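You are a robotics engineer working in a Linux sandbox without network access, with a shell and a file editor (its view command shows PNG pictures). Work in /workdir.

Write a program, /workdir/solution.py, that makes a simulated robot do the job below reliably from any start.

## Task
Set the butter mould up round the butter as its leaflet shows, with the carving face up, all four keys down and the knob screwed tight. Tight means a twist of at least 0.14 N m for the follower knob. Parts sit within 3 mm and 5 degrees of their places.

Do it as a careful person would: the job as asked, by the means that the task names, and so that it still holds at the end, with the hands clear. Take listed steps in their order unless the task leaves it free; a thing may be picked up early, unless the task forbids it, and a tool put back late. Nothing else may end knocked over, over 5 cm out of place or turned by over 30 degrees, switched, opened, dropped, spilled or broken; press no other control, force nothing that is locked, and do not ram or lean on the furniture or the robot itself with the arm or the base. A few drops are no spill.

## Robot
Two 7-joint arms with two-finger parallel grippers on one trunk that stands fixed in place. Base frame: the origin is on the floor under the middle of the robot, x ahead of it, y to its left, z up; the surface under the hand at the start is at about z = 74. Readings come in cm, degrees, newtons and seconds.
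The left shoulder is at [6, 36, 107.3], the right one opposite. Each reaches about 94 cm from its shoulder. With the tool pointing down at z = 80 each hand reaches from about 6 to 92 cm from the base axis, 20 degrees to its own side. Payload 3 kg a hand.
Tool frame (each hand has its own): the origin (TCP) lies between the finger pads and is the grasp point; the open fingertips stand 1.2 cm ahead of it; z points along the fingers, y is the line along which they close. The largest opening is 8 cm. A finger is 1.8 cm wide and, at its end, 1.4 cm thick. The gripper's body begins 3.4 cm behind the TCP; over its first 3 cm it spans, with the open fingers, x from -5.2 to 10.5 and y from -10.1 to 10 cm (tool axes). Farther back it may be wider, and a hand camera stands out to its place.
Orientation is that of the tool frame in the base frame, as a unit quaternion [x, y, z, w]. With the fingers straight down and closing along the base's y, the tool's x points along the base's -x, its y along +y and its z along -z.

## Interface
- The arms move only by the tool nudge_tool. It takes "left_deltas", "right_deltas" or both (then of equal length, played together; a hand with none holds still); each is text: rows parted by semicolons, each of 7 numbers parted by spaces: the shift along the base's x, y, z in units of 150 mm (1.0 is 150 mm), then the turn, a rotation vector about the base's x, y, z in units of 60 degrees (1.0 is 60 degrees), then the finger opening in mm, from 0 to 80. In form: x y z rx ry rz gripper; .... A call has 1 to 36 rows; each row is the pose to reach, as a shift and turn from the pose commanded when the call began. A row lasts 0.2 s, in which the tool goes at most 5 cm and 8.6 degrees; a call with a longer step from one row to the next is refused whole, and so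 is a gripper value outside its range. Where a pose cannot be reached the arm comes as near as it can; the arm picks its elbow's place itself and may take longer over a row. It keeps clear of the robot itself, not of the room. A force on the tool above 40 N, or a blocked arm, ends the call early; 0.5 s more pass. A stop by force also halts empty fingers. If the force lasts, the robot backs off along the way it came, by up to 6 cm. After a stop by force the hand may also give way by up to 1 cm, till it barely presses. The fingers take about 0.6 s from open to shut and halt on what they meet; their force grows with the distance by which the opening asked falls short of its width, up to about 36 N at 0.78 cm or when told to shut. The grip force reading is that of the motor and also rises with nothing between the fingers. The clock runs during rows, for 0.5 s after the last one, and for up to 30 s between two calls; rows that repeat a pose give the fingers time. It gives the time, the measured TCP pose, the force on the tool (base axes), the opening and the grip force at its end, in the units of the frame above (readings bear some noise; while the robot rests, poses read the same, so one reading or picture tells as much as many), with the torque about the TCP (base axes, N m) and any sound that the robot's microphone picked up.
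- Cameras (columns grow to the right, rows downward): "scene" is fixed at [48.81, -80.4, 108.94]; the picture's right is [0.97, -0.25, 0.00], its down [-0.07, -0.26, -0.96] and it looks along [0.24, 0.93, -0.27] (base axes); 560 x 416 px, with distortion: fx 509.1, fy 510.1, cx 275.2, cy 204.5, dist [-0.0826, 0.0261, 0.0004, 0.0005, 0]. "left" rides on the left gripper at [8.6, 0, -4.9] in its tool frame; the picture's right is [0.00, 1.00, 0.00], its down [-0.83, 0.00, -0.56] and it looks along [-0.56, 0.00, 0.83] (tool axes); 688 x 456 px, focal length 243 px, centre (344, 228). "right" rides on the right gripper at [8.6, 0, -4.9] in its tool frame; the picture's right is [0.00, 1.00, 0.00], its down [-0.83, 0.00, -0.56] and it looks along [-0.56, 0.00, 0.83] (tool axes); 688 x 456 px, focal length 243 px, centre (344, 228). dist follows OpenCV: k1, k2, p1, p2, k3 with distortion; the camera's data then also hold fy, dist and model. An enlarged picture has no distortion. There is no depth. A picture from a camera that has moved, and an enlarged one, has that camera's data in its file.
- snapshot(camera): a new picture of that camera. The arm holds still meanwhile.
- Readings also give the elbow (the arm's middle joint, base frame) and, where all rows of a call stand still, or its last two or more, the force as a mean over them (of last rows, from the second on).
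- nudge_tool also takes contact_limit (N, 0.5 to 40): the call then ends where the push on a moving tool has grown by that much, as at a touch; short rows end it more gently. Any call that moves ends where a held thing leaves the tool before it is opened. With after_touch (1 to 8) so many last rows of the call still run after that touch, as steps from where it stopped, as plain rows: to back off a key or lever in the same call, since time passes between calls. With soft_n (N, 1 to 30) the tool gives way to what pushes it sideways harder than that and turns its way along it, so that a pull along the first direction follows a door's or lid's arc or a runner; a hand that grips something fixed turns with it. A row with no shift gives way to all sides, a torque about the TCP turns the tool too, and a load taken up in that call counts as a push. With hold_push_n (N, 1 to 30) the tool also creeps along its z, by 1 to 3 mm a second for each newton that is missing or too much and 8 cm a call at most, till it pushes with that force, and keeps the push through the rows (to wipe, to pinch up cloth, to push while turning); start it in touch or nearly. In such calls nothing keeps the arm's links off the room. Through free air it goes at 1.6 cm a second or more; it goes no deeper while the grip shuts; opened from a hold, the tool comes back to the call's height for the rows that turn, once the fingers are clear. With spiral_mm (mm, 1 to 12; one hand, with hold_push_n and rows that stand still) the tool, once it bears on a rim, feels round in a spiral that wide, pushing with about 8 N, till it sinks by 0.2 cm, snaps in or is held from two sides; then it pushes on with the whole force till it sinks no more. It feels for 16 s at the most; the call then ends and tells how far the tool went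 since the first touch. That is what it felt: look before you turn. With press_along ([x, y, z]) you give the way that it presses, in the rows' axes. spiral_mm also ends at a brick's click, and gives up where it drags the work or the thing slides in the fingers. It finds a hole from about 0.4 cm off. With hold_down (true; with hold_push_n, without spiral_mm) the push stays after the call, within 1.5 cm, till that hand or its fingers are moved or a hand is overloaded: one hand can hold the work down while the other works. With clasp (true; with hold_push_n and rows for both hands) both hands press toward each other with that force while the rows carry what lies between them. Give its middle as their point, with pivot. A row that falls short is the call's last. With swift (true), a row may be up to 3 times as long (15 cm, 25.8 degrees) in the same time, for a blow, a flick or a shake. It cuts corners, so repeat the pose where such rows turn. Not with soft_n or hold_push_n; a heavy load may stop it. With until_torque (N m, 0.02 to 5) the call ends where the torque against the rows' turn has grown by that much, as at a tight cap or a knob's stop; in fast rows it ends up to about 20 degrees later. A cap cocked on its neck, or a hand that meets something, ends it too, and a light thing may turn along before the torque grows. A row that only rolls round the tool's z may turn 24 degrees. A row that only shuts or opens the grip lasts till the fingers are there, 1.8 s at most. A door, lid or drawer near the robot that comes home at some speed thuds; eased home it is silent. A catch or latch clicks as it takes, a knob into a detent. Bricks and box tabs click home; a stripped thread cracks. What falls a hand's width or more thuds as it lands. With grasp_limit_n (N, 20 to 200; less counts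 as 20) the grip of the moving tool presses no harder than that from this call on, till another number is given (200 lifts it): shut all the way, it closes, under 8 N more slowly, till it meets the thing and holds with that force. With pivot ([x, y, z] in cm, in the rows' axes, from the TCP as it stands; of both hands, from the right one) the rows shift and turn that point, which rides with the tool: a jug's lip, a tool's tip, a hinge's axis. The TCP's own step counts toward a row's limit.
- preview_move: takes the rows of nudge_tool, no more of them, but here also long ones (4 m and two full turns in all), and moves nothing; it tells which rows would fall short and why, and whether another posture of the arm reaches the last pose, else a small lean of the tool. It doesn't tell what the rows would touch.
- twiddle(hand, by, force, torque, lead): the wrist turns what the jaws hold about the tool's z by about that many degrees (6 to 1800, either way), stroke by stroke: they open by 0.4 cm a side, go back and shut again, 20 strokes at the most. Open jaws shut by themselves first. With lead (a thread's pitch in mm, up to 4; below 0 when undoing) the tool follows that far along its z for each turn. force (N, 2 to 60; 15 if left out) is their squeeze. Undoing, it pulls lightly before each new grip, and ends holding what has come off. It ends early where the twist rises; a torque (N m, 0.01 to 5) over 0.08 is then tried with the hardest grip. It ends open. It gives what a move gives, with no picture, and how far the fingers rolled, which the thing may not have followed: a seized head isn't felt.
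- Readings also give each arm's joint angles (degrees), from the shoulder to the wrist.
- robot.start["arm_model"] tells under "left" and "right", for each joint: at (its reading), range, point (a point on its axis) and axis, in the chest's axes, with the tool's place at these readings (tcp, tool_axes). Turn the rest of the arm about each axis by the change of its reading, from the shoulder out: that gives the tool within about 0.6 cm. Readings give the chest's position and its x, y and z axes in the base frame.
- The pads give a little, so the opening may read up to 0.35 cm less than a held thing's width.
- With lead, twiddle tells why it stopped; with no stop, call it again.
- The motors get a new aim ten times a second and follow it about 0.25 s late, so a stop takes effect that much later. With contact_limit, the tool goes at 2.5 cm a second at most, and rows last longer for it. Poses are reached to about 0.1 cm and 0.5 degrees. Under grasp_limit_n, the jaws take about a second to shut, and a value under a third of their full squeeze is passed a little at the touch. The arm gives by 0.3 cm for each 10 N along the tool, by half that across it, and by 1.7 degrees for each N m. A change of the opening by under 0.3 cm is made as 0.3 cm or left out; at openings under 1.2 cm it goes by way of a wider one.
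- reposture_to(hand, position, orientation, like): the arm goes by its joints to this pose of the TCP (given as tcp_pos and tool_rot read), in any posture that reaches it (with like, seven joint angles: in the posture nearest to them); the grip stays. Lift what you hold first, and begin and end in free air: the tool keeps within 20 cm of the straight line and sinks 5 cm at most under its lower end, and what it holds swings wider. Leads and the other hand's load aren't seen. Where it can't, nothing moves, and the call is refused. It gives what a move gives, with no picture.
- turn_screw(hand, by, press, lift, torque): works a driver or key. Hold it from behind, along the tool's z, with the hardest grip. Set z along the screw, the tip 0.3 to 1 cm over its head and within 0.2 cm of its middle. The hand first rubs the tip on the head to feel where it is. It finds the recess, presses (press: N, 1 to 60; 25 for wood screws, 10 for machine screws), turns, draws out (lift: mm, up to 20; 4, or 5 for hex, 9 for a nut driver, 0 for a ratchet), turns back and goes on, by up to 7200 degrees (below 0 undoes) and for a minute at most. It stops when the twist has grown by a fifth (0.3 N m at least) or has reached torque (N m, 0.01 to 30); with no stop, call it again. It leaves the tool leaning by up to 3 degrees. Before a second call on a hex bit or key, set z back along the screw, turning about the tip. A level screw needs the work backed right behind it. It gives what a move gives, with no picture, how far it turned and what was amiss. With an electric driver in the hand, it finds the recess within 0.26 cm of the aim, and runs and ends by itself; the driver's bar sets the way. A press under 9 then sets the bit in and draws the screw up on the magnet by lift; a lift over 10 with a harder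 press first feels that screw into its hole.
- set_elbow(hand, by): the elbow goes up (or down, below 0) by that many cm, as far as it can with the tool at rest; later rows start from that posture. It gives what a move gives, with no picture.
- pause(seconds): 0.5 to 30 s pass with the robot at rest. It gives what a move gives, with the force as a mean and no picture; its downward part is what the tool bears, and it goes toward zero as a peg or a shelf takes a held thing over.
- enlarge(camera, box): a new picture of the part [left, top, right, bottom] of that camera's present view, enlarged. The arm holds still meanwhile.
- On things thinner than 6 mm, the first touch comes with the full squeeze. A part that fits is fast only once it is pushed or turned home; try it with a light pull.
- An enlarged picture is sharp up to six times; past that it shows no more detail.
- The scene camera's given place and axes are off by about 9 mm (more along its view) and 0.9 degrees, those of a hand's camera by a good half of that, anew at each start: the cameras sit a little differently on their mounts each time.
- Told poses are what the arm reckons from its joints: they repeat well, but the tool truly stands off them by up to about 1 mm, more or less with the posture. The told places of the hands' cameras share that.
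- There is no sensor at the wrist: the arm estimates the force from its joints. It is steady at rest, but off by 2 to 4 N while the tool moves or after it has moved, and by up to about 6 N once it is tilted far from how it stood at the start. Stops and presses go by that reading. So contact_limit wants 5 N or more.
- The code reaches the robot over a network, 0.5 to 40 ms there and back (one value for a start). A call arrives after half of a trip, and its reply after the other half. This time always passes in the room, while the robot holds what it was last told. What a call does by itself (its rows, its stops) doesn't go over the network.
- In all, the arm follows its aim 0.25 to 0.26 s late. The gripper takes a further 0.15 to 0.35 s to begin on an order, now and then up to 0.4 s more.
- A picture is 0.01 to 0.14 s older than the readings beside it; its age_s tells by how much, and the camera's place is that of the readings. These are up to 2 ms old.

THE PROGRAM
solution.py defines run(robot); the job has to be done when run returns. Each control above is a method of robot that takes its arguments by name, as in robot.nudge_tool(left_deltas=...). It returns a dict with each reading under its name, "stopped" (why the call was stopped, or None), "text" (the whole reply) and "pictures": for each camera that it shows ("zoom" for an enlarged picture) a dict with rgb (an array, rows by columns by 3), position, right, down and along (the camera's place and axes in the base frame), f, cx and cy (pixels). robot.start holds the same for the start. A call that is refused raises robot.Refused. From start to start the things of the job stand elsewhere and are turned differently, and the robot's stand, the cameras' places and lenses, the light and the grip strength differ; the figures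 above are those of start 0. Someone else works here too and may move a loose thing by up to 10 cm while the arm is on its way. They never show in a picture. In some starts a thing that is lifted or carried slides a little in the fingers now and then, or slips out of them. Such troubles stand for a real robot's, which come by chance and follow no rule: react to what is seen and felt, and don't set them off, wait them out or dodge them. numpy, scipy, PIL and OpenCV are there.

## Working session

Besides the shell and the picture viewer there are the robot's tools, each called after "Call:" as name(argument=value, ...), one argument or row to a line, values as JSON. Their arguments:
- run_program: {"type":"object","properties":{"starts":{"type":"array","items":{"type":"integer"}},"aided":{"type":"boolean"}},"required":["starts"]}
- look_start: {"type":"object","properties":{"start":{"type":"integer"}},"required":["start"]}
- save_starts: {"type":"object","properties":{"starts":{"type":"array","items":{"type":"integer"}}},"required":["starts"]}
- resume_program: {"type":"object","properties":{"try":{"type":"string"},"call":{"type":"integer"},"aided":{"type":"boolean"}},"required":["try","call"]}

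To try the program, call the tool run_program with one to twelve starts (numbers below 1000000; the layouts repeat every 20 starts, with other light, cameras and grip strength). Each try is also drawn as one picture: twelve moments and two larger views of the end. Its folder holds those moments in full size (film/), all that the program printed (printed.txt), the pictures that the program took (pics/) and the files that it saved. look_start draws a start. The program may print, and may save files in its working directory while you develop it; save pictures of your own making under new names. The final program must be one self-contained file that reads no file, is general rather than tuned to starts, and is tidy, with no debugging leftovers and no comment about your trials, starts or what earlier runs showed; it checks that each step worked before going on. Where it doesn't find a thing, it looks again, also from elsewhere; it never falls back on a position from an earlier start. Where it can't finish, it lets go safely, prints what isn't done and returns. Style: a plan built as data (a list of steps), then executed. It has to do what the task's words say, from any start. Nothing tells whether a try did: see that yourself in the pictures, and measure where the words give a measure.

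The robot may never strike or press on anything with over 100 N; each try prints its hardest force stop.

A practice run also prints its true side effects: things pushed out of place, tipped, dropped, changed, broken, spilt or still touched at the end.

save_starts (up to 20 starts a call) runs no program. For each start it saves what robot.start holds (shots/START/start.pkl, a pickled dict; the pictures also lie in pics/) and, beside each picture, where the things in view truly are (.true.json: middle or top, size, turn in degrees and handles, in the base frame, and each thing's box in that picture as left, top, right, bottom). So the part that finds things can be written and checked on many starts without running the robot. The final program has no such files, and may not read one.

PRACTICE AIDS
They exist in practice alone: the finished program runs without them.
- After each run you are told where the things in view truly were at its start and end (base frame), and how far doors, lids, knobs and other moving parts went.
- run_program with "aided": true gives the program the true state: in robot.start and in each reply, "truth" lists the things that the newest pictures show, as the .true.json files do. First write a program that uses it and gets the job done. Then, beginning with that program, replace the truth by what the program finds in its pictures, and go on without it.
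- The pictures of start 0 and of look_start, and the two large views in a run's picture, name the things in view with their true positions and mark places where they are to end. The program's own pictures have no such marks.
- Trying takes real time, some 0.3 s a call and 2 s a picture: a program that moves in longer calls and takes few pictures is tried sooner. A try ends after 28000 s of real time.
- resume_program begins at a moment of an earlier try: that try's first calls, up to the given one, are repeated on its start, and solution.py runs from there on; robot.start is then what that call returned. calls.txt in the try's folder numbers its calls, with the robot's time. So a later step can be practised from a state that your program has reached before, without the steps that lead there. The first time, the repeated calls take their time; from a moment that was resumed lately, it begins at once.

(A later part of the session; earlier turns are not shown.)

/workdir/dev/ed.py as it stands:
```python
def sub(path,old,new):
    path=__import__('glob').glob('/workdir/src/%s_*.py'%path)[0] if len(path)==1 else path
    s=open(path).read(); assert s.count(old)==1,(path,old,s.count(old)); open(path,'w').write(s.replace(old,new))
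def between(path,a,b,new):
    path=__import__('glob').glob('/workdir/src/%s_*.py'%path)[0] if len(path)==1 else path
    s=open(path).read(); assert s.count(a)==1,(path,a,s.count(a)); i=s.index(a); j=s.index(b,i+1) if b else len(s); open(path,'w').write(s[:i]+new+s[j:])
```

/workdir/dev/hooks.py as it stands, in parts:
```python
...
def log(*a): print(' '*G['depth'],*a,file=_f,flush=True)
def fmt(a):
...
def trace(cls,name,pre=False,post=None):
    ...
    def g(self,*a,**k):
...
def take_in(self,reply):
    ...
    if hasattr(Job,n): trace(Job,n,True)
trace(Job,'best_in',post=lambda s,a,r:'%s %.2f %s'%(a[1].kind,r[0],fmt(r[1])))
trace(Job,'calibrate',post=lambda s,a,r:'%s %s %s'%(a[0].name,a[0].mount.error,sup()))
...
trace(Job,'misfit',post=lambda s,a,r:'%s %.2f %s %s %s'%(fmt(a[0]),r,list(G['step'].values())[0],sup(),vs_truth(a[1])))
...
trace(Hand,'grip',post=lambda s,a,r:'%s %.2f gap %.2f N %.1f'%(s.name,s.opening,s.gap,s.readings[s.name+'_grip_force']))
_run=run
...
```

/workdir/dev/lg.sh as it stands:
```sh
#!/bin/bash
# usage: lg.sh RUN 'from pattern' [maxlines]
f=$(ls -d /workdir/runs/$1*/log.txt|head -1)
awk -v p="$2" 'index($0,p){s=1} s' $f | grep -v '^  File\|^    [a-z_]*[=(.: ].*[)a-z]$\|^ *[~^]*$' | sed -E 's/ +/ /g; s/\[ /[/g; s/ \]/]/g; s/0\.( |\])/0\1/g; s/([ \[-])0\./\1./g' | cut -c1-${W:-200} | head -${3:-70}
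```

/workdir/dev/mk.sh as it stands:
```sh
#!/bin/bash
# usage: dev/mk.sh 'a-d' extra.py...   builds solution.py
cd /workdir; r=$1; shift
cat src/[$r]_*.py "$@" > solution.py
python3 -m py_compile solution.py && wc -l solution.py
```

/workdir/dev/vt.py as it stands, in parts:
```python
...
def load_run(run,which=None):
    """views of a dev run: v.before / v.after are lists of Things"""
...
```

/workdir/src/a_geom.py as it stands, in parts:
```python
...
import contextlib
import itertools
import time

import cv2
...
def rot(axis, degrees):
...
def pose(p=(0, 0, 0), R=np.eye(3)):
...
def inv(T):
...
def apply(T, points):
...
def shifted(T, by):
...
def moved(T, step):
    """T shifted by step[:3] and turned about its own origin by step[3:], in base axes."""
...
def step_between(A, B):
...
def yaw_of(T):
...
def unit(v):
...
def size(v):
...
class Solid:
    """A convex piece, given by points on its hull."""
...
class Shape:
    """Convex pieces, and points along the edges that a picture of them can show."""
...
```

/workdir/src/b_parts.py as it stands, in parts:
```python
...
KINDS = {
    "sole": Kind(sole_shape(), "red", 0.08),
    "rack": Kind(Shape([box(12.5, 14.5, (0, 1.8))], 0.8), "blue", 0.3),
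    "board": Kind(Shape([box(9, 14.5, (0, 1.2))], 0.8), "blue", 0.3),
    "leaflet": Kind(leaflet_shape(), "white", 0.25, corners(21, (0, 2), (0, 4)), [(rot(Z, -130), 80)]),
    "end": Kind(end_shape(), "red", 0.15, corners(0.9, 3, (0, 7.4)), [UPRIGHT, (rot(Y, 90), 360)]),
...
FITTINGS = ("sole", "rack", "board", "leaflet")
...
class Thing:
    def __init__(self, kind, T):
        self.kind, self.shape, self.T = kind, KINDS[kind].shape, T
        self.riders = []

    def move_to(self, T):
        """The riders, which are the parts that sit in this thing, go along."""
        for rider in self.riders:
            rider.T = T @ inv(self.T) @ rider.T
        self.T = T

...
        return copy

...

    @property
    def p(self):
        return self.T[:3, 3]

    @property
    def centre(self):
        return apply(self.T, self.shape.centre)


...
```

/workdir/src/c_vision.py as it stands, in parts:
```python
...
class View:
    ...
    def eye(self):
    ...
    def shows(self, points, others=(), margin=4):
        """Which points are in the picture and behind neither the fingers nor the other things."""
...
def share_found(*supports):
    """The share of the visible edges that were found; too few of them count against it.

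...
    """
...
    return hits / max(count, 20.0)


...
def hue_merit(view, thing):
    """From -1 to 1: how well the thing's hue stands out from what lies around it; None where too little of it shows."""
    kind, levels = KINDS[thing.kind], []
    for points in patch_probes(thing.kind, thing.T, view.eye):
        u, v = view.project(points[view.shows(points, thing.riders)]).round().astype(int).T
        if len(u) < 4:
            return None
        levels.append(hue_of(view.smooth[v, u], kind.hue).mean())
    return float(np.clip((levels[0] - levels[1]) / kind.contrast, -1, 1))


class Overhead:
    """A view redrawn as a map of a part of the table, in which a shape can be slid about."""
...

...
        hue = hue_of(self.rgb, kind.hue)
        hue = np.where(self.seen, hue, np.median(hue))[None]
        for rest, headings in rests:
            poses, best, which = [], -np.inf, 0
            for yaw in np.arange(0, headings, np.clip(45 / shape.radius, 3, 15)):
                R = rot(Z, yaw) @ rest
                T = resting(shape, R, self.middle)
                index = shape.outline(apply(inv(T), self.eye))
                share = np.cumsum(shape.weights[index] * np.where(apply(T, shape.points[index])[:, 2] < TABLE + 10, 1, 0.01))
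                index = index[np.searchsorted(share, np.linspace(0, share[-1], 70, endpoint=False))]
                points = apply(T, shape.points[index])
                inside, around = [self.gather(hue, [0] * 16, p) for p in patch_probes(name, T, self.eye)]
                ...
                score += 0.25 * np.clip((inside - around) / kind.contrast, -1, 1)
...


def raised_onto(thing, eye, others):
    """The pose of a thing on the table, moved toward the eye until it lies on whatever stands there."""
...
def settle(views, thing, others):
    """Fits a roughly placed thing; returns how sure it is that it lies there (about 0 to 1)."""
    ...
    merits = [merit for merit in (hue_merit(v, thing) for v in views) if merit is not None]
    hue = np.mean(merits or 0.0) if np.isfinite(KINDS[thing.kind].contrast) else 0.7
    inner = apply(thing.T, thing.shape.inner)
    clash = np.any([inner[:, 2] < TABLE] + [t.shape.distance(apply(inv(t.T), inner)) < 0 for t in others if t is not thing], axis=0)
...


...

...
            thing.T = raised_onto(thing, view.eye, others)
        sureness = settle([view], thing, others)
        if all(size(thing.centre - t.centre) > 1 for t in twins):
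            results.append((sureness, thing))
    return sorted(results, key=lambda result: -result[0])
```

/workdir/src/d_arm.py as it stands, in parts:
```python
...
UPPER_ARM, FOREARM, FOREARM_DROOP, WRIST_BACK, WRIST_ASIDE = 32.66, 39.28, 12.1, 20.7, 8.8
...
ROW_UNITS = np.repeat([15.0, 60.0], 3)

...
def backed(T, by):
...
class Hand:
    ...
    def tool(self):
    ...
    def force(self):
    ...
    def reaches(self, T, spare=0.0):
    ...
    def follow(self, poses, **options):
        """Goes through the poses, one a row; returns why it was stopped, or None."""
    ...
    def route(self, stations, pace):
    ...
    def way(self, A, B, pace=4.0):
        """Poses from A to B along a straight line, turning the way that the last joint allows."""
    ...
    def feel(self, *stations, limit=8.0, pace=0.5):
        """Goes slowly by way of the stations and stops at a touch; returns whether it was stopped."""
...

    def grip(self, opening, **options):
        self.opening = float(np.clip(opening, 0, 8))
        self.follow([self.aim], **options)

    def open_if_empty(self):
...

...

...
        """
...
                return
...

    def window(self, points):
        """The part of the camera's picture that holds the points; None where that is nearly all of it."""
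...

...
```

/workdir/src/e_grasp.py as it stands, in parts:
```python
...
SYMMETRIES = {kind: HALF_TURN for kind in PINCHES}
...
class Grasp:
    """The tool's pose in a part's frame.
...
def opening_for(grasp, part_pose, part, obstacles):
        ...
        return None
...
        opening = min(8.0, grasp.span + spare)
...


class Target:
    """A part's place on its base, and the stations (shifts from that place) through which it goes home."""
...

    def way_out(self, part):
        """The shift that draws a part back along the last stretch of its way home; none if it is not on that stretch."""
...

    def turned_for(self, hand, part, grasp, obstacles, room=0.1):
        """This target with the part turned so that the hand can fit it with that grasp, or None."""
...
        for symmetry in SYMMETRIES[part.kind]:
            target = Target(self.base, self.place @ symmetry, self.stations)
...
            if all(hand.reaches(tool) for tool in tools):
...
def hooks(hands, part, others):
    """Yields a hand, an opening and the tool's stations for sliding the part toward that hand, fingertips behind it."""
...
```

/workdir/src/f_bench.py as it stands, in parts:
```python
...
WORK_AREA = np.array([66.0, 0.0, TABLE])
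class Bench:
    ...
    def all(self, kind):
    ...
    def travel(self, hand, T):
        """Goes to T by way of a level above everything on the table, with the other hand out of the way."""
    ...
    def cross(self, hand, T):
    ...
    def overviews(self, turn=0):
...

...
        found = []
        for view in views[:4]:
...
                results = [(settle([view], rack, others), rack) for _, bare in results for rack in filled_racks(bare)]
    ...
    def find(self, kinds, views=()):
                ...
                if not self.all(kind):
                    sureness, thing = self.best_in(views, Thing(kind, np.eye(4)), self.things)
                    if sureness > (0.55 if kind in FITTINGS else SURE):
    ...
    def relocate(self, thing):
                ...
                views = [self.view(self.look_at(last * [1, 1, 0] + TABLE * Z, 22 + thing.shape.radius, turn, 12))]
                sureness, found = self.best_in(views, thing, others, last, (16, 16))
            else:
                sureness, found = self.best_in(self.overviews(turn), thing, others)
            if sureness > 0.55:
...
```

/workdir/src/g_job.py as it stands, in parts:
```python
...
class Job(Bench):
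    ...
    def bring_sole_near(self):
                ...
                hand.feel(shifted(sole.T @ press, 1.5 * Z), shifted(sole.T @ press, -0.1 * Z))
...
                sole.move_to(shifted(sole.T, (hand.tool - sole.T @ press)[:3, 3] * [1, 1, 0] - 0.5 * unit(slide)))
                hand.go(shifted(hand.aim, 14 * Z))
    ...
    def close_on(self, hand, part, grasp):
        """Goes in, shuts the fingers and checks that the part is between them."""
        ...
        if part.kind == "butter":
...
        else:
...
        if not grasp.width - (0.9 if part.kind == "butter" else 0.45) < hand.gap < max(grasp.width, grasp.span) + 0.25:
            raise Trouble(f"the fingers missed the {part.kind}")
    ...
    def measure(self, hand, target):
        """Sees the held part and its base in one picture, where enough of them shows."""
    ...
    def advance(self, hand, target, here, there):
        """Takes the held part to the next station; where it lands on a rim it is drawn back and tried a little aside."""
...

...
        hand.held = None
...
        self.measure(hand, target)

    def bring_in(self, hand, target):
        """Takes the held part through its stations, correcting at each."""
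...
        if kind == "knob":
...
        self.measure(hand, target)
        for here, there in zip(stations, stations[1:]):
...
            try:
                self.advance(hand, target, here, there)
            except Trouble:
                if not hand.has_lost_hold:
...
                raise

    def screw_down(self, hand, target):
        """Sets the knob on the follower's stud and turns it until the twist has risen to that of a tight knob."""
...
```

```bash
cd /workdir
cat > /tmp/e1.py <<'E'
exec(open('/workdir/dev/ed.py').read())
sub('a','import itertools\n','import itertools\nimport time\n')
# butter grip
sub('d','SOFT_N_PER_CM = 13.0\n','SOFT_SQUEEZES, SOFT_GRIP_N = (0.195, 0.195, 0.195, 0.25, 0.32, 0.42, 0.55, 0.7, 0.85, 1.0), 3.3\n')
sub('d','''    def grip(self, opening):
        self.opening = float(np.clip(opening, 0, 8))
        self.follow([self.aim])
''','''    def grip(self, opening, **options):
        self.opening = float(np.clip(opening, 0, 8))
        self.follow([self.aim], **options)
''')
between('d','    def grip_gently','    def window','''    def grip_gently(self, width):
        """Shuts slowly on something soft, to barely under its width; where that holds too lightly, anew and a little further.

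        Asked for much less than the width, the jaws may answer the touch with their full least force.
        """
        wide, at = self.opening, self.aim
        for squeeze in SOFT_SQUEEZES:
            self.follow([backed(at, 0.5)], grasp_limit_n=20)
            self.opening = width - squeeze
            self.follow([at])
            time.sleep(2.0)
            self.take_in(self.robot.pause(seconds=0.5))
            if self.grip_force > SOFT_GRIP_N:
                return
            self.grip(wide)

''')
sub('d','''    @property
    def has_lost_hold(self):
        return self.gap < max(self.width - 0.7, self.width / 2) or self.readings[self.name + "_grip_force"] < 1.0
''','''    @property
    def grip_force(self):
        return self.readings[self.name + "_grip_force"]

    @property
    def has_lost_hold(self):
        return self.gap < max(self.width - 0.9, self.width / 2) or self.grip_force < 1.0
''')
sub('g','''            hand.grip_gently(grasp.span, BUTTER_GRIP_N)
        else:
            hand.grip(0)
        if not grasp.width - 0.45 < hand.gap''','''            hand.grip_gently(grasp.width)
        else:
            hand.grip(0, grasp_limit_n=200)
        if not grasp.width - (0.9 if part.kind == "butter" else 0.45) < hand.gap''')
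sub('g','BUTTER_GRIP_N = 5.0\n','')
sub('e','for spare in (2.4, 1.5, 0.8):','for spare in (2.6, 1.6, 0.8):')
# sides in two stages
sub('e','''    def way_out(self, part):''','''    @property
    def midway(self):
        """The station half along the last stretch."""
        return (self.stations[-2] + self.stations[-1]) / 2

    def way_out(self, part):''')
sub('e','''        options = []
        for symmetry in SYMMETRIES[part.kind]:
            target = Target(self.base, self.place @ symmetry, self.stations)
            tools = [target.pose(shift) @ grasp.T for shift in [(0, 0, 0), 12 * Z] + self.stations[:-1]]''','''        options, last = [], self.midway if part.kind == "side" else 0 * Z
        for symmetry in SYMMETRIES[part.kind]:
            target = Target(self.base, self.place @ symmetry, self.stations)
            tools = [target.pose(shift) @ grasp.T for shift in [last, 12 * Z] + self.stations[:-1]]''')
between('g','    def bring_in','    def screw_down','''    def regrip_at_top(self, hand, target):
        """Takes a side that stands on its tenons anew by its top edge, so that the inner finger passes over the butter."""
        side, closing = hand.held, Y * np.sign(hand.hold[1, 1])
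        square = np.c_[np.cross(closing, -Z), closing, -Z]
        options = [Grasp(pose((0, 0, 6.7 + abs(pitch) / 120), square @ rot(Y, pitch)), hand.width, 0) for pitch in (0, -10, 10, -20, 20)]
        grasp = next((g for g in options if all(hand.reaches(g.tool(T)) for T in (side.T, target.pose()))), options[0])
        hand.held = None
        hand.grip(hand.width + 1.0)
        self.close_on(hand, side, grasp)
        self.measure(hand, target)

    def bring_in(self, hand, target):
        """Takes the held part through its stations, correcting at each."""
        kind, stations = hand.held.kind, list(target.stations)
        if kind == "knob":
            stations.pop()
        if kind == "side":
            stations.insert(-1, target.midway)
        self.travel(hand, target.pose(stations[0]) @ inv(hand.hold))
        self.measure(hand, target)
        for here, there in zip(stations, stations[1:]):
            if kind == "side" and there is stations[-1]:
                self.regrip_at_top(hand, target)
            try:
                self.advance(hand, target, here, there)
            except Trouble:
                if not hand.has_lost_hold:
                    back = target.stations[-2] if kind == "side" and there is stations[-1] else here
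                    hand.feel(target.pose(back) @ inv(hand.hold), limit=15)
                raise

''')
# sole slide by plain rows
sub('g','''                hand.follow(hand.way(hand.aim, shifted(hand.aim, slide + 0.6 * unit(slide)), 0.5), hold_push_n=13)
                hand.aim = hand.tool
''','''                pressed = shifted(hand.aim, -0.3 * Z)
                hand.follow(hand.route((pressed, shifted(pressed, slide + 0.6 * unit(slide))), 0.5))
''')
# things with riders
sub('b','''    @property
    def p(self):''','''    def copy_at(self, T):
        copy = Thing(self.kind, self.T)
        copy.riders = [Thing(rider.kind, rider.T) for rider in self.riders]
        copy.move_to(T)
        return copy

    def shape_with_riders(self):
        return Shape([Solid(apply(inv(self.T) @ t.T, s.corners)) for t in [self] + self.riders for s in t.shape.solids], 0.8)

    @property
    def p(self):''')
sub('c','''    """The share of the visible edges that were found; too few of them count against it."""
    hits, count = np.sum(supports, axis=0)
    return hits / max(count, 20.0)
''','''    """The share of the visible edges that were found; too few of them count against it.

    Of several things the worst are left out, up to a third of the edges, since they may be off their places.
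    """
    supports = np.array(sorted(supports, key=lambda support: support[0] / max(support[1], 1e-6)))
    hits, count = supports[np.cumsum(supports[:, 1]) >= supports[:, 1].sum() / 3].sum(0)
    return hits / max(count, 20.0)
''')
sub('c','points[view.shows(points)]).round()','points[view.shows(points, thing.riders)]).round()')
sub('c','''    def candidates(self, name, rests):
        """Yields a score and a pose for the best places of that kind of thing, lying on the table."""
        kind, shape = KINDS[name], KINDS[name].shape
''','''    def candidates(self, model):
        """Yields a score and a pose for the best places of a thing like the model, lying on the table."""
        name, kind = model.kind, KINDS[model.kind]
        shape, rests = kind.shape, kind.rests
        if model.riders:
            shape, rests = model.shape_with_riders(), [(rot(Z, yaw_of(model.T) - 45), 90)]
''')
between('c','def search(',None,'''def search(view, model, middle, reach, others, tries=8):
    """The likeliest things like the model within reach (along x and y) of the middle, each with how sure it is."""
    found = Overhead(view, middle, reach, others).candidates(model)
    results, twins = [], [t for t in others if t.kind == model.kind]
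    for _, T in sorted(found, key=lambda candidate: -candidate[0])[:tries // 2 if model.riders else tries]:
        thing = model.copy_at(T)
        if model.kind not in FITTINGS:
            thing.T = raised_onto(thing, view.eye, others)
        sureness = settle([view], thing, others)
        if all(size(thing.centre - t.centre) > 1 for t in twins):
            results.append((sureness, thing))
    return sorted(results, key=lambda result: -result[0])
''')
sub('f','''    def best_in(self, views, kind, others, middle=None, reach=(32, 36)):
        """The thing of that kind that agrees best with all the views, and how sure it is."""
        found = []
        for view in views[:4]:
            around = middle if middle is not None else np.r_[WORK_AREA[0] + 28 * (kind == "leaflet"), 0.6 * view.eye[1]]
            results = search(view, kind, around, reach, others)[:2]
            if kind == "rack":''','''    def best_in(self, views, model, others, middle=None, reach=(32, 36)):
        """The thing like the model that agrees best with all the views, and how sure it is."""
        found = []
        for view in views[:4]:
            around = middle if middle is not None else np.r_[WORK_AREA[0] + 28 * (model.kind == "leaflet"), 0.6 * view.eye[1]]
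            results = search(view, model, around, reach, others)[:2]
            if model.kind == "rack" and not model.riders:''')
sub('f','self.best_in(views, kind, self.things)','self.best_in(views, Thing(kind, np.eye(4)), self.things)')
sub('f','self.best_in(views, thing.kind, others, last, (16, 16))','self.best_in(views, thing, others, last, (16, 16))')
sub('f','self.best_in(self.overviews(turn), thing.kind, others)','self.best_in(self.overviews(turn), thing, others)')
sub('/workdir/dev/hooks.py',"'%s %.2f %s'%(a[1],r[0],fmt(r[1]))","'%s %.2f %s'%(a[1].kind,r[0],fmt(r[1]))")
sub('/workdir/dev/hooks.py',"trace(Hand,'grip',","trace(Hand,'grip_gently',post=lambda s,a,r:'%s %.2f gap %.2f N %.1f'%(s.name,s.opening,s.gap,s.grip_force))\ntrace(Hand,'grip',")
E
python3 /tmp/e1.py && dev/mk.sh a-h dev/hooks.py; grep -n "search(\|best_in(" dev/*.py | cut -c1-150
cat > /tmp/t1.py <<'E'
exec(open('/workdir/dev/vt.py').read())
for run,pairs,singles in (('019_start42',[(63,64)],[65,66]),('019_start52',[(68,69)],[70,71])):
    vs=load_run(run,range(60,80))
    def scene(v):
        th=v.before; sole=[t for t in th if t.kind=='sole'][0]
        sole.riders=[t for t in th if t.kind in('end','plate','butter','side') and size((t.p-sole.p)[:2])<9]
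        return th,sole
    for a,b in pairs:
        th,sole=scene(vs[a]); T0=sole.T
        print(run,len(sole.riders),'settle %.2f'%settle([vs[a],vs[b]],sole,th),[hue_merit(vs[k],sole) for k in(a,b)])
    for k in singles:
        th,sole=scene(vs[pairs[0][0]]); sole.move_to(moved(T0,np.array([6,-7,0,0,0,15]))); t=time.time()
        r=search(vs[k],sole,sole.centre,(16,16),[t for t in th if t is not sole and t not in sole.riders])
        print(k,['%.2f %s'%(s,step_between(T0,x.T)[[0,1,5]].round(1)) for s,x in r],'%.0fs'%(time.time()-t))
E
OMP_NUM_THREADS=1 python3 /tmp/t1.py
```

```text
1850 solution.py
dev/resume.py:4:run,n=sys.argv[1],int(sys.argv[2]); vs=load_run(run); start=int(re.search(r'start(\d+)',glob.glob('/workdir/runs/%s*'%run)[0]).group(1
dev/surv.py:5:    vs=load_run(r,range(12)); lay=int(re.search(r'start(\d+)',glob.glob('/workdir/runs/%s*'%r)[0]).group(1))%20
dev/t1.py:9:        su,t,res=search(V[vi],name,mids,13,[])
dev/t2.py:7:        t0=time.time(); r=search(v,name,np.array([68,14 if v.hand=='left' else -14]),(30,36),th)
019_start42 6 settle 0.57 [None, None]
65 ['0.53 [ 0.  -0.2  0.1]', '0.36 [0.9 4.4 0. ]', '0.28 [1.2 6.1 0.1]', '0.28 [ 1.5  8.1 -0.1]'] 5s
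66 ['0.57 [ 0.  -0.2  0.1]', '0.34 [7.6 0.2 0.2]', '0.26 [ 7.3 -1.6  0.2]', '0.22 [ 6.5 -5.2 -1.3]'] 4s
019_start52 6 settle 0.45 [None, None]
70 ['0.33 [-0.   0.1  1.2]', '0.28 [-4.5 -0.1 -0.4]', '0.16 [ 7.3  1.2 19.8]', '0.03 [-4.4  3.  27.2]'] 5s
71 ['0.49 [0.1 0.1 0.1]', '0.16 [4.8 0.3 8.2]', '0.09 [-4.3  3.  27.8]', '0.08 [-0.2  4.4 -9.2]'] 5s
```

```bash
cd /workdir; cat > /tmp/e2.py <<'E'
exec(open('/workdir/dev/ed.py').read())
sub('c','points[view.shows(points, thing.riders)]).round()','points[view.shows(points)]).round()')
sub('c','''    hue = np.mean(merits or 0.0) if np.isfinite(KINDS[thing.kind].contrast) else 0.7
''','''    hue = 1.0 if thing.riders else np.mean(merits or 0.0) if np.isfinite(KINDS[thing.kind].contrast) else 0.7
''')
E
python3 /tmp/e2.py && dev/mk.sh a-h dev/hooks.py; OMP_NUM_THREADS=1 python3 /tmp/t1.py | cut -c1-120
cat > dev/sum.sh <<'E'
#!/bin/bash
# usage: sum.sh RUNPREFIX : short summary of each run
for d in /workdir/runs/$1*/; do echo "== $(basename $d) $(tail -1 $d/log.txt) | $(grep -m1 'grip .* 0.00 gap' $d/log.txt | sed 's/.*N/N/') | $(grep grip_gently $d/log.txt | sed 's/ *grip_gently [a-z]*//' | tr '\n' ';')"; cut -c1-${W:-130} $d/printed.txt | head -${2:-8}; done
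E
chmod +x dev/sum.sh
```

```text
1850 solution.py
019_start42 6 settle 0.82 [0.09019672870635986, 0.43238210678100586]
65 ['0.78 [ 0.  -0.2  0.1]', '0.61 [0.9 4.4 0. ]', '0.53 [1.2 6.1 0.1]', '0.53 [ 1.5  8.1 -0.1]'] 5s
66 ['0.82 [ 0.  -0.2  0.1]', '0.61 [ 7.3 -1.6  0.2]', '0.51 [7.6 0.2 0.2]', '0.49 [ 6.5 -5.2 -1.3]'] 5s
019_start52 6 settle 0.70 [-0.1287240982055664, 0.35714757442474365]
70 ['0.58 [-0.   0.1  1.2]', '0.48 [-4.5 -0.1 -0.4]', '0.41 [ 7.3  1.2 19.8]', '0.40 [-4.4  3.  27.2]'] 5s
71 ['0.74 [0.1 0.1 0.1]', '0.44 [-0.2  4.4 -9.2]', '0.41 [4.8 0.3 8.2]', '0.40 [-4.3  3.  27.8]'] 4s
```

Call:
run_program(
  starts=[72,62,74,69],
  aided=true,
)

```text
start 72: the program ran to its end; ended at 1284 s after 552 calls; force stops 0; side effects: none; picture: runs/044_start72/film.png
truly, at the start (base frame, cm): mould sole middle [72.9, 0.5, 75.4], turned 8.0 degrees; mould end middle [70.3, 36.6, 78.5], turned -85.0 degrees; mould side middle [83.0, 28.7, 78.0], turned -85.0 degrees; mould end middle [70.8, 30.6, 78.5], turned -85.0 degrees; mould side middle [88.5, 29.2, 78.0], turned -85.0 degrees; mould key middle [76.8, 24.6, 77.2], turned -85.0 degrees; mould key middle [77.4, 18.7, 77.2], turned -85.0 degrees; mould key middle [71.9, 24.2, 77.2], turned -85.0 degrees; mould key middle [72.4, 18.2, 77.2], turned -85.0 degrees; carved print plate middle [75.7, -31.5, 75.8], turned 113.0 degrees; butter block middle [87.7, -33.0, 77.4], turned -74.0 degrees; mould follower middle [59.1, -23.0, 76.4], turned -103.0 degrees; follower knob middle [54.2, 23.1, 75.7], turned -40.0 degrees; mould rack middle [76.5, 28.1, 74.9], turned -85.0 degrees; mould parts board middle [76.0, -26.0, 74.6], turned -90.0 degrees
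truly, at the end (base frame, cm): mould sole middle [64.0, 0.2, 75.4], turned 8.0 degrees; mould end middle [71.9, 1.3, 79.5], turned 8.0 degrees; mould side middle [64.5, -3.5, 80.0], turned 8.0 degrees; mould end middle [56.2, -0.9, 79.5], turned 8.0 degrees; mould side middle [63.5, 4.0, 80.0], turned 8.0 degrees; mould key middle [77.7, 24.6, 77.2], turned -84.0 degrees; mould key middle [78.4, 18.6, 77.2], turned -84.0 degrees; mould key middle [72.5, 24.0, 77.2], turned -84.0 degrees; mould key middle [73.4, 18.1, 77.2], turned -84.0 degrees; butter block middle [64.1, 0.2, 79.8], turned -172.0 degrees; mould follower middle [59.1, -23.0, 76.4], turned -103.0 degrees; follower knob middle [54.2, 23.1, 75.7], turned -40.0 degrees; striped shirt middle [77.2, 54.6, 77.0], its own corners (two of the hem, then the upper outer ends) [[78.3, 51.4, 74.9], [79.0, 54.0, 74.1], [85.8, 60.4, 74.1], [67.2, 51.8, 74.2]], the middle of its top edge [75.5, 58.9, 74.2], 21% lying open; mould rack middle [77.1, 28.0, 74.9], turned -84.0 degrees; mould parts board middle [76.0, -26.0, 74.6], turned -90.0 degrees
fit part side 1: the fingers met something at the side
fit part key 0: no grasp on the key holds up
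fit part key 0: no grasp on the key holds up
fit part key 0: no grasp on the key holds up
fit part key 0: no grasp on the key holds up
fit part key 0: no grasp on the key holds up
Not done: fit part key 0; fit part key 1; fit part key 2; fit part key 3; fit part follower 0; fit part knob 0; inspect

start 62: the program ran to its end; ended at 819 s after 375 calls; force stops 0; side effects: none; picture: runs/044_start62/film.png
truly, at the start (base frame, cm): mould sole middle [74.1, -0.3, 75.4], turned -100.0 degrees; mould end middle [66.6, 37.2, 78.5], turned -92.0 degrees; mould side middle [78.3, 27.8, 78.0], turned -92.0 degrees; mould end middle [66.4, 31.2, 78.5], turned -92.0 degrees; mould side middle [83.8, 27.6, 78.0], turned -92.0 degrees; mould key middle [71.6, 24.5, 77.2], turned -92.0 degrees; mould key middle [71.5, 18.5, 77.2], turned -92.0 degrees; mould key middle [66.6, 24.7, 77.2], turned -92.0 degrees; mould key middle [66.5, 18.7, 77.2], turned -92.0 degrees; carved print plate middle [69.1, -35.7, 75.8], turned -27.0 degrees; butter block middle [87.9, -25.2, 76.8], turned 91.0 degrees; mould follower middle [52.5, -29.9, 76.4], turned -11.0 degrees; follower knob middle [59.7, 19.0, 77.6], turned -74.0 degrees; mould rack middle [71.8, 28.0, 74.9], turned -92.0 degrees; mould parts board middle [71.4, -27.5, 74.6], turned -88.0 degrees; striped shirt middle [72.1, 54.6, 77.0], its own corners (two of the hem, then the upper outer ends) [[73.3, 51.4, 74.9], [74.0, 54.0, 74.1], [80.8, 60.4, 74.1], [62.2, 51.9, 74.2]], the middle of its top edge [70.5, 59.0, 74.2], 21% lying open
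truly, at the end (base frame, cm): mould sole middle [64.0, -0.4, 75.4], turned -101.0 degrees; mould end middle [65.5, 7.3, 79.5], turned 79.0 degrees; mould side middle [67.8, -1.1, 80.0], turned -101.0 degrees; mould end middle [62.5, -8.2, 79.5], turned 79.0 degrees; mould side middle [60.2, 0.3, 80.0], turned -101.0 degrees; mould key middle [60.6, 8.2, 82.0], turned 79.0 degrees; mould key middle [70.3, 6.4, 82.0], turned -101.0 degrees; mould key middle [57.7, -7.3, 82.0], turned 79.0 degrees; mould key middle [67.4, -9.1, 82.0], turned -101.0 degrees; butter block middle [64.0, -0.4, 79.8], turned 80.0 degrees; mould follower middle [64.0, -0.5, 83.5], turned -99.0 degrees; follower knob middle [64.0, -0.5, 86.7], turned 148.0 degrees; striped shirt middle [72.1, 54.6, 77.0], its own corners (two of the hem, then the upper outer ends) [[73.3, 51.4, 74.9], [74.0, 54.0, 74.1], [80.8, 60.4, 74.1], [62.2, 51.9, 74.2]], the middle of its top edge [70.5, 59.0, 74.2], 21% lying open; mould rack middle [71.8, 27.9, 74.9], turned -92.0 degrees; mould parts board middle [71.4, -27.5, 74.6], turned -89.0 degrees
The mould is set up.

start 74: the program ran to its end; ended at 1268 s after 546 calls; force stops 0; side effects: none; picture: runs/044_start74/film.png
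truly, at the start (base frame, cm): mould sole middle [77.1, -4.4, 75.4], turned -88.0 degrees; mould end middle [71.2, 39.1, 78.5], turned -89.0 degrees; mould side middle [83.3, 30.3, 78.0], turned -89.0 degrees; mould end middle [71.3, 33.1, 78.5], turned -89.0 degrees; mould side middle [88.8, 30.3, 78.0], turned -89.0 degrees; mould key middle [76.9, 26.7, 77.2], turned -89.0 degrees; mould key middle [76.9, 20.7, 77.2], turned -89.0 degrees; mould key middle [71.9, 26.6, 77.2], turned -89.0 degrees; mould key middle [71.9, 20.6, 77.2], turned -89.0 degrees; carved print plate middle [78.3, -30.5, 75.8], turned -84.0 degrees; butter block middle [90.4, -32.4, 77.4], turned -41.0 degrees; mould follower middle [65.2, -26.1, 76.8], turned -10.0 degrees; follower knob middle [59.1, 20.8, 76.2], turned -134.0 degrees; mould rack middle [76.8, 30.2, 74.9], turned -89.0 degrees; striped shirt middle [77.2, 54.6, 77.0], its own corners (two of the hem, then the upper outer ends) [[78.3, 51.4, 74.9], [79.0, 54.0, 74.1], [85.8, 60.4, 74.1], [67.2, 51.8, 74.2]], the middle of its top edge [75.5, 58.9, 74.2], 21% lying open; mould parts board middle [78.3, -30.5, 74.6], turned -84.0 degrees
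truly, at the end (base frame, cm): mould sole middle [65.0, 0.7, 75.4], turned -88.0 degrees; mould end middle [64.7, 8.4, 79.5], turned 92.0 degrees; mould side middle [68.7, 0.6, 80.0], turned -88.0 degrees; mould end middle [65.3, -7.3, 79.5], turned 92.0 degrees; mould side middle [61.3, 0.3, 80.0], turned -88.0 degrees; mould key middle [78.1, 26.7, 77.2], turned -89.0 degrees; mould key middle [78.2, 20.7, 77.2], turned -89.0 degrees; mould key middle [73.1, 26.6, 77.2], turned -89.0 degrees; mould key middle [73.2, 20.6, 77.2], turned -89.0 degrees; butter block middle [65.0, 0.7, 79.8], turned 93.0 degrees; mould follower middle [65.2, -26.1, 76.8], turned -10.0 degrees; follower knob middle [59.1, 20.8, 76.2], turned -134.0 degrees; striped shirt middle [77.2, 54.6, 77.0], its own corners (two of the hem, then the upper outer ends) [[78.3, 51.4, 74.9], [79.0, 54.0, 74.1], [85.8, 60.4, 74.1], [67.2, 51.8, 74.2]], the middle of its top edge [75.5, 58.9, 74.2], 21% lying open; mould rack middle [77.8, 30.2, 74.9], turned -89.0 degrees; mould parts board middle [78.3, -30.5, 74.6], turned -84.0 degrees
fit part key 0: no grasp on the key holds up
fit part key 0: no grasp on the key holds up
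fit part key 0: no grasp on the key holds up
fit part key 0: no grasp on the key holds up
fit part key 0: no grasp on the key holds up
Not done: fit part key 0; fit part key 1; fit part key 2; fit part key 3; fit part follower 0; fit part knob 0; inspect

start 69: the program ran to its end; ended at 904 s after 423 calls; force stops 0; side effects: bm butter broken; picture: runs/044_start69/film.png
truly, at the start (base frame, cm): mould sole middle [76.8, -2.7, 75.4], turned -91.0 degrees; mould end middle [71.3, 36.7, 78.5], turned -94.0 degrees; mould side middle [82.7, 26.9, 78.0], turned -94.0 degrees; mould end middle [70.9, 30.7, 78.5], turned -94.0 degrees; mould side middle [88.1, 26.5, 78.0], turned -94.0 degrees; mould key middle [75.9, 23.8, 77.2], turned -94.0 degrees; mould key middle [75.5, 17.8, 77.2], turned -94.0 degrees; mould key middle [70.9, 24.2, 77.2], turned -94.0 degrees; mould key middle [70.5, 18.2, 77.2], turned -94.0 degrees; carved print plate middle [76.9, -34.5, 75.8], turned -102.0 degrees; butter block middle [87.7, -20.0, 77.4], turned -8.0 degrees; mould follower middle [59.1, -24.9, 76.5], turned 54.0 degrees; follower knob middle [64.7, 25.3, 77.6], turned -79.0 degrees; mould parts board middle [75.9, -26.6, 74.6], turned -92.0 degrees; mould rack middle [76.2, 27.3, 74.9], turned -94.0 degrees; striped shirt middle [77.2, 54.6, 77.0], its own corners (two of the hem, then the upper outer ends) [[78.3, 51.4, 74.9], [79.0, 54.0, 74.1], [85.8, 60.4, 74.1], [67.2, 51.8, 74.2]], the middle of its top edge [75.5, 58.9, 74.2], 21% lying open
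truly, at the end (base frame, cm): mould sole middle [64.7, -0.4, 75.4], turned -91.0 degrees; mould end middle [64.8, 7.5, 79.5], turned 89.0 degrees; mould side middle [68.5, -0.6, 80.0], turned -92.0 degrees; mould end middle [64.5, -8.3, 79.5], turned 89.0 degrees; mould side middle [60.9, -0.4, 80.0], turned -92.0 degrees; mould key middle [59.9, 7.6, 82.0], turned 88.0 degrees; mould key middle [69.8, 7.3, 82.0], turned -92.0 degrees; mould key middle [59.5, -8.3, 82.0], turned 88.0 degrees; mould key middle [69.4, -8.4, 82.0], turned -91.0 degrees; butter block middle [64.5, -0.4, 79.8], turned -91.0 degrees; mould follower middle [64.7, -0.5, 83.5], turned 90.0 degrees; follower knob middle [64.7, -0.5, 86.7], turned 178.0 degrees; striped shirt middle [77.2, 54.6, 77.0], its own corners (two of the hem, then the upper outer ends) [[78.3, 51.4, 74.9], [79.0, 54.0, 74.1], [85.8, 60.4, 74.1], [67.2, 51.8, 74.2]], the middle of its top edge [75.5, 58.9, 74.2], 21% lying open; mould rack middle [77.0, 27.1, 74.9], turned -94.0 degrees; mould parts board middle [75.9, -26.6, 74.6], turned -92.0 degrees
fit part end 0: the left hand stopped in row 2 (left hand): the held thing left the tool; the commanded pose is now the measured one
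The mould is set up.
```

```bash
cd /workdir; dev/sum.sh 044 0; W=230 dev/lg.sh 044_start74 'fit_part side 1' 6; echo ...; W=200 dev/lg.sh 044_start74 'fit_part key 0' 14; echo; W=200 dev/lg.sh 044_start69 'fit_part butter' 22
```

```text
== 044_start62  end, calls 375 cpu 101 | N 39.8  |  5.08 gap 5.12 N 6.2 ;
== 044_start69  end, calls 423 cpu 115 | N 33.9  |  4.98 gap 4.86 N 4.0 ;
== 044_start72  end, calls 552 cpu 349 | N 35.9  |  5.21 gap 5.21 N 5.3 ;
== 044_start74  end, calls 546 cpu 362 | N 41.1  |  5.21 gap 5.17 N 5.5 ;
 > fit_part side 1 call 157 t 295.2
 choose_pick side@[88.9 30.34 78.02]/-89/t0 [left,G(p[0 0 5.55] z[0 0 -1.] y[0 1. 0] w1.4 r-12 o4.349999999999994)] J[70.57 1.3 48.63 -84.47] 
 confirm v53 True side@[88.94 30.31 77.98]/-89/t0 step[.04 -.02 -.02 .07 .06 -.01] rac 65/69 sid 107/147 key 57/62 key 55/61 key 55/62 key 54/60 true[-.14 -.01 .02] 
 confirm v54 True side@[88.9 30.33 78.01]/-89/t0 step[-.04 .03 .04 -.01 .06 -.03] rac 19/21 sid 98/138 key 57/63 key 56/62 key 55/62 key 56/62 true[-.1 -.03 -.01] 
 grip left .00 gap 1.39 N 41.0 
 measure_hold v55 tcp[-.02 -0 5.57] lean[0 0 -1.] sid 86/142 true[-.08 .06 .07] 
...
 > fit_part key 0 call 185 t 336.1
 choose_pick key@[72.01 20.63 77.2]/-89/t0 [left,G(p[0 0 5.4] z[0 0 -1.] y[1. 0 0] w2.2 r0 o4.800000000000001)] J[59.35 .05 40.33 -166.18] 
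 confirm v63 False key@[72.01 20.63 77.2]/-89/t0 step[.23 -.08 -.01 -.01 .04 .17] rac 19/40 key 5/58 key 6/58 key 4/58 key 7/58 true[1.19 -.03 0] 
 > relocate key@[72.01 20.63 77.2]/-89/t0 call 187 t 340.4
 > relocate rack@[76.9 30.19 74.9]/-89/t0 call 187 t 340.4
 confirm v67 True key@[73.33 20.55 77.19]/-89/t0 step[.29 -.03 .06 -.01 .03 .02] rac 21/22 key 43/58 key 28/58 key 45/60 key 35/60 true[-.13 .05 .01] 
 choose_pick key@[73.33 20.55 77.19]/-89/t0 [left,G(p[0 0 5.4] z[0 0 -1.] y[1. 0 0] w2.2 r0 o4.800000000000001)] J[60.65 .05 42.14 -166.25] 
 confirm v68 False key@[73.33 20.55 77.19]/-89/t0 step[.03 .01 .03 -.01 .02 0] rac 18/39 key 39/58 key 23/58 key 29/58 key 17/58 true[-.13 .05 .01] 
 > relocate key@[73.33 20.55 77.19]/-89/t0 call 198 t 369.6
 > relocate rack@[78.18 30.12 74.88]/-89/t0 call 198 t 369.6
 confirm v72 True key@[73.37 20.57 77.19]/-89/t0 step[.3 -0 .04 .01 .03 -.04] rac 21/22 key 39/58 key 29/58 key 47/60 key 34/60 true[-.17 .03 .01] 
 choose_pick key@[73.37 20.57 77.19]/-89/t0 [left,G(p[0 0 5.4] z[0 0 -1.] y[1. 0 0] w2.2 r0 o4.800000000000001)] J[60.69 .02 42.19 -166.29] 
 confirm v73 False key@[73.37 20.57 77.19]/-89/t0 step[-.04 .01 -0 .01 .01 .07] rac 18/40 key 41/58 key 22/58 key 24/58 key 17/58 true[-.17 .03 .01] 
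 > relocate key@[73.37 20.57 77.19]/-89/t0 call 209 t 397.7

 > fit_part butter 0 call 119 t 246.1
 examine [v40,v41] butter@[87.87 -20.02 77.42]/172/t0 but 155/172 true[-.17 .02 -.02] 
 choose_pick butter@[87.87 -20.02 77.42]/172/t0 [right,G(p[1.09 0 2.79] z[-.17 0 -.98] y[0 1. 0] w5.4 r0 o8.0)] J[71.07 3.91 52.12 -157.95] 
 confirm v42 True butter@[87.87 -20 77.43]/172/t0 step[-.01 .01 0 -.07 .02 0] but 224/243 true[-.17 0 -.03] 
 confirm v43 True butter@[87.87 -20.02 77.43]/172/t0 step[.01 -.01 0 0 -.07 -.05] but 224/244 true[-.17 .02 -.03] 
 grip right 8.00 gap 7.97 N .1 
 grip right 8.00 gap 7.94 N .1 
 grip right 8.00 gap 8.00 N .2 
 grip right 8.00 gap 8.00 N .0 
 grip right 8.00 gap 8.00 N .0 
 grip_gently right 4.98 gap 4.86 N 4.0 
 measure_hold v44 tcp[1.04 .01 3.17] lean[-.17 .02 -.98] but 52/54 true[-.17 .08 .26] 
 measure_hold v45 tcp[1.05 .01 3.26] lean[-.19 .01 -.98] but 48/50 true[-.16 .08 .23] 
 confirm v45 True sole@[64.76 -.48 75.43]/89/t0 step[-.02 -.02 -.03 -.1 -.01 .05] sol 57/71 end 84/135 true[-.06 .08 -.03] 
 measure off[.04 -.09 7.44 .09 -1.05 -.2] F[-1.3 -.2 -3.6] ae[.07 -0 .02] 
 measure_hold v46 tcp[1.04 .01 3.26] lean[-.19 .01 -.98] but 49/51 true[-.13 .08 .32] 
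 confirm v46 True sole@[64.79 -.45 75.45]/89/t0 step[.02 .03 .01 .08 .03 -.1] sol 50/55 end 99/116 end 11/11 pla 3/12 true[-.09 .05 -.05] 
 measure off[.09 .06 .94 -.07 -.13 -.06] F[-1.4 .5 -3.3] ae[-.03 .09 -.04] 
 measure_hold v47 tcp[1.05 .02 3.27] lean[-.19 0 -.98] but 50/52 true[-.09 .12 .24] 
 confirm v47 True sole@[64.76 -.48 75.42]/89/t0 step[-.03 -.03 -.03 .04 -0 .01] sol 52/57 end 82/92 end 11/11 pla 5/12 true[-.06 .08 -.02] 
 measure off[-.02 -.02 .04 .33 -.17 -.1] F[-2.3 .6 -2.7] ae[0 -.06 .02] 
 grip right 6.30 gap 6.27 N .0 
```

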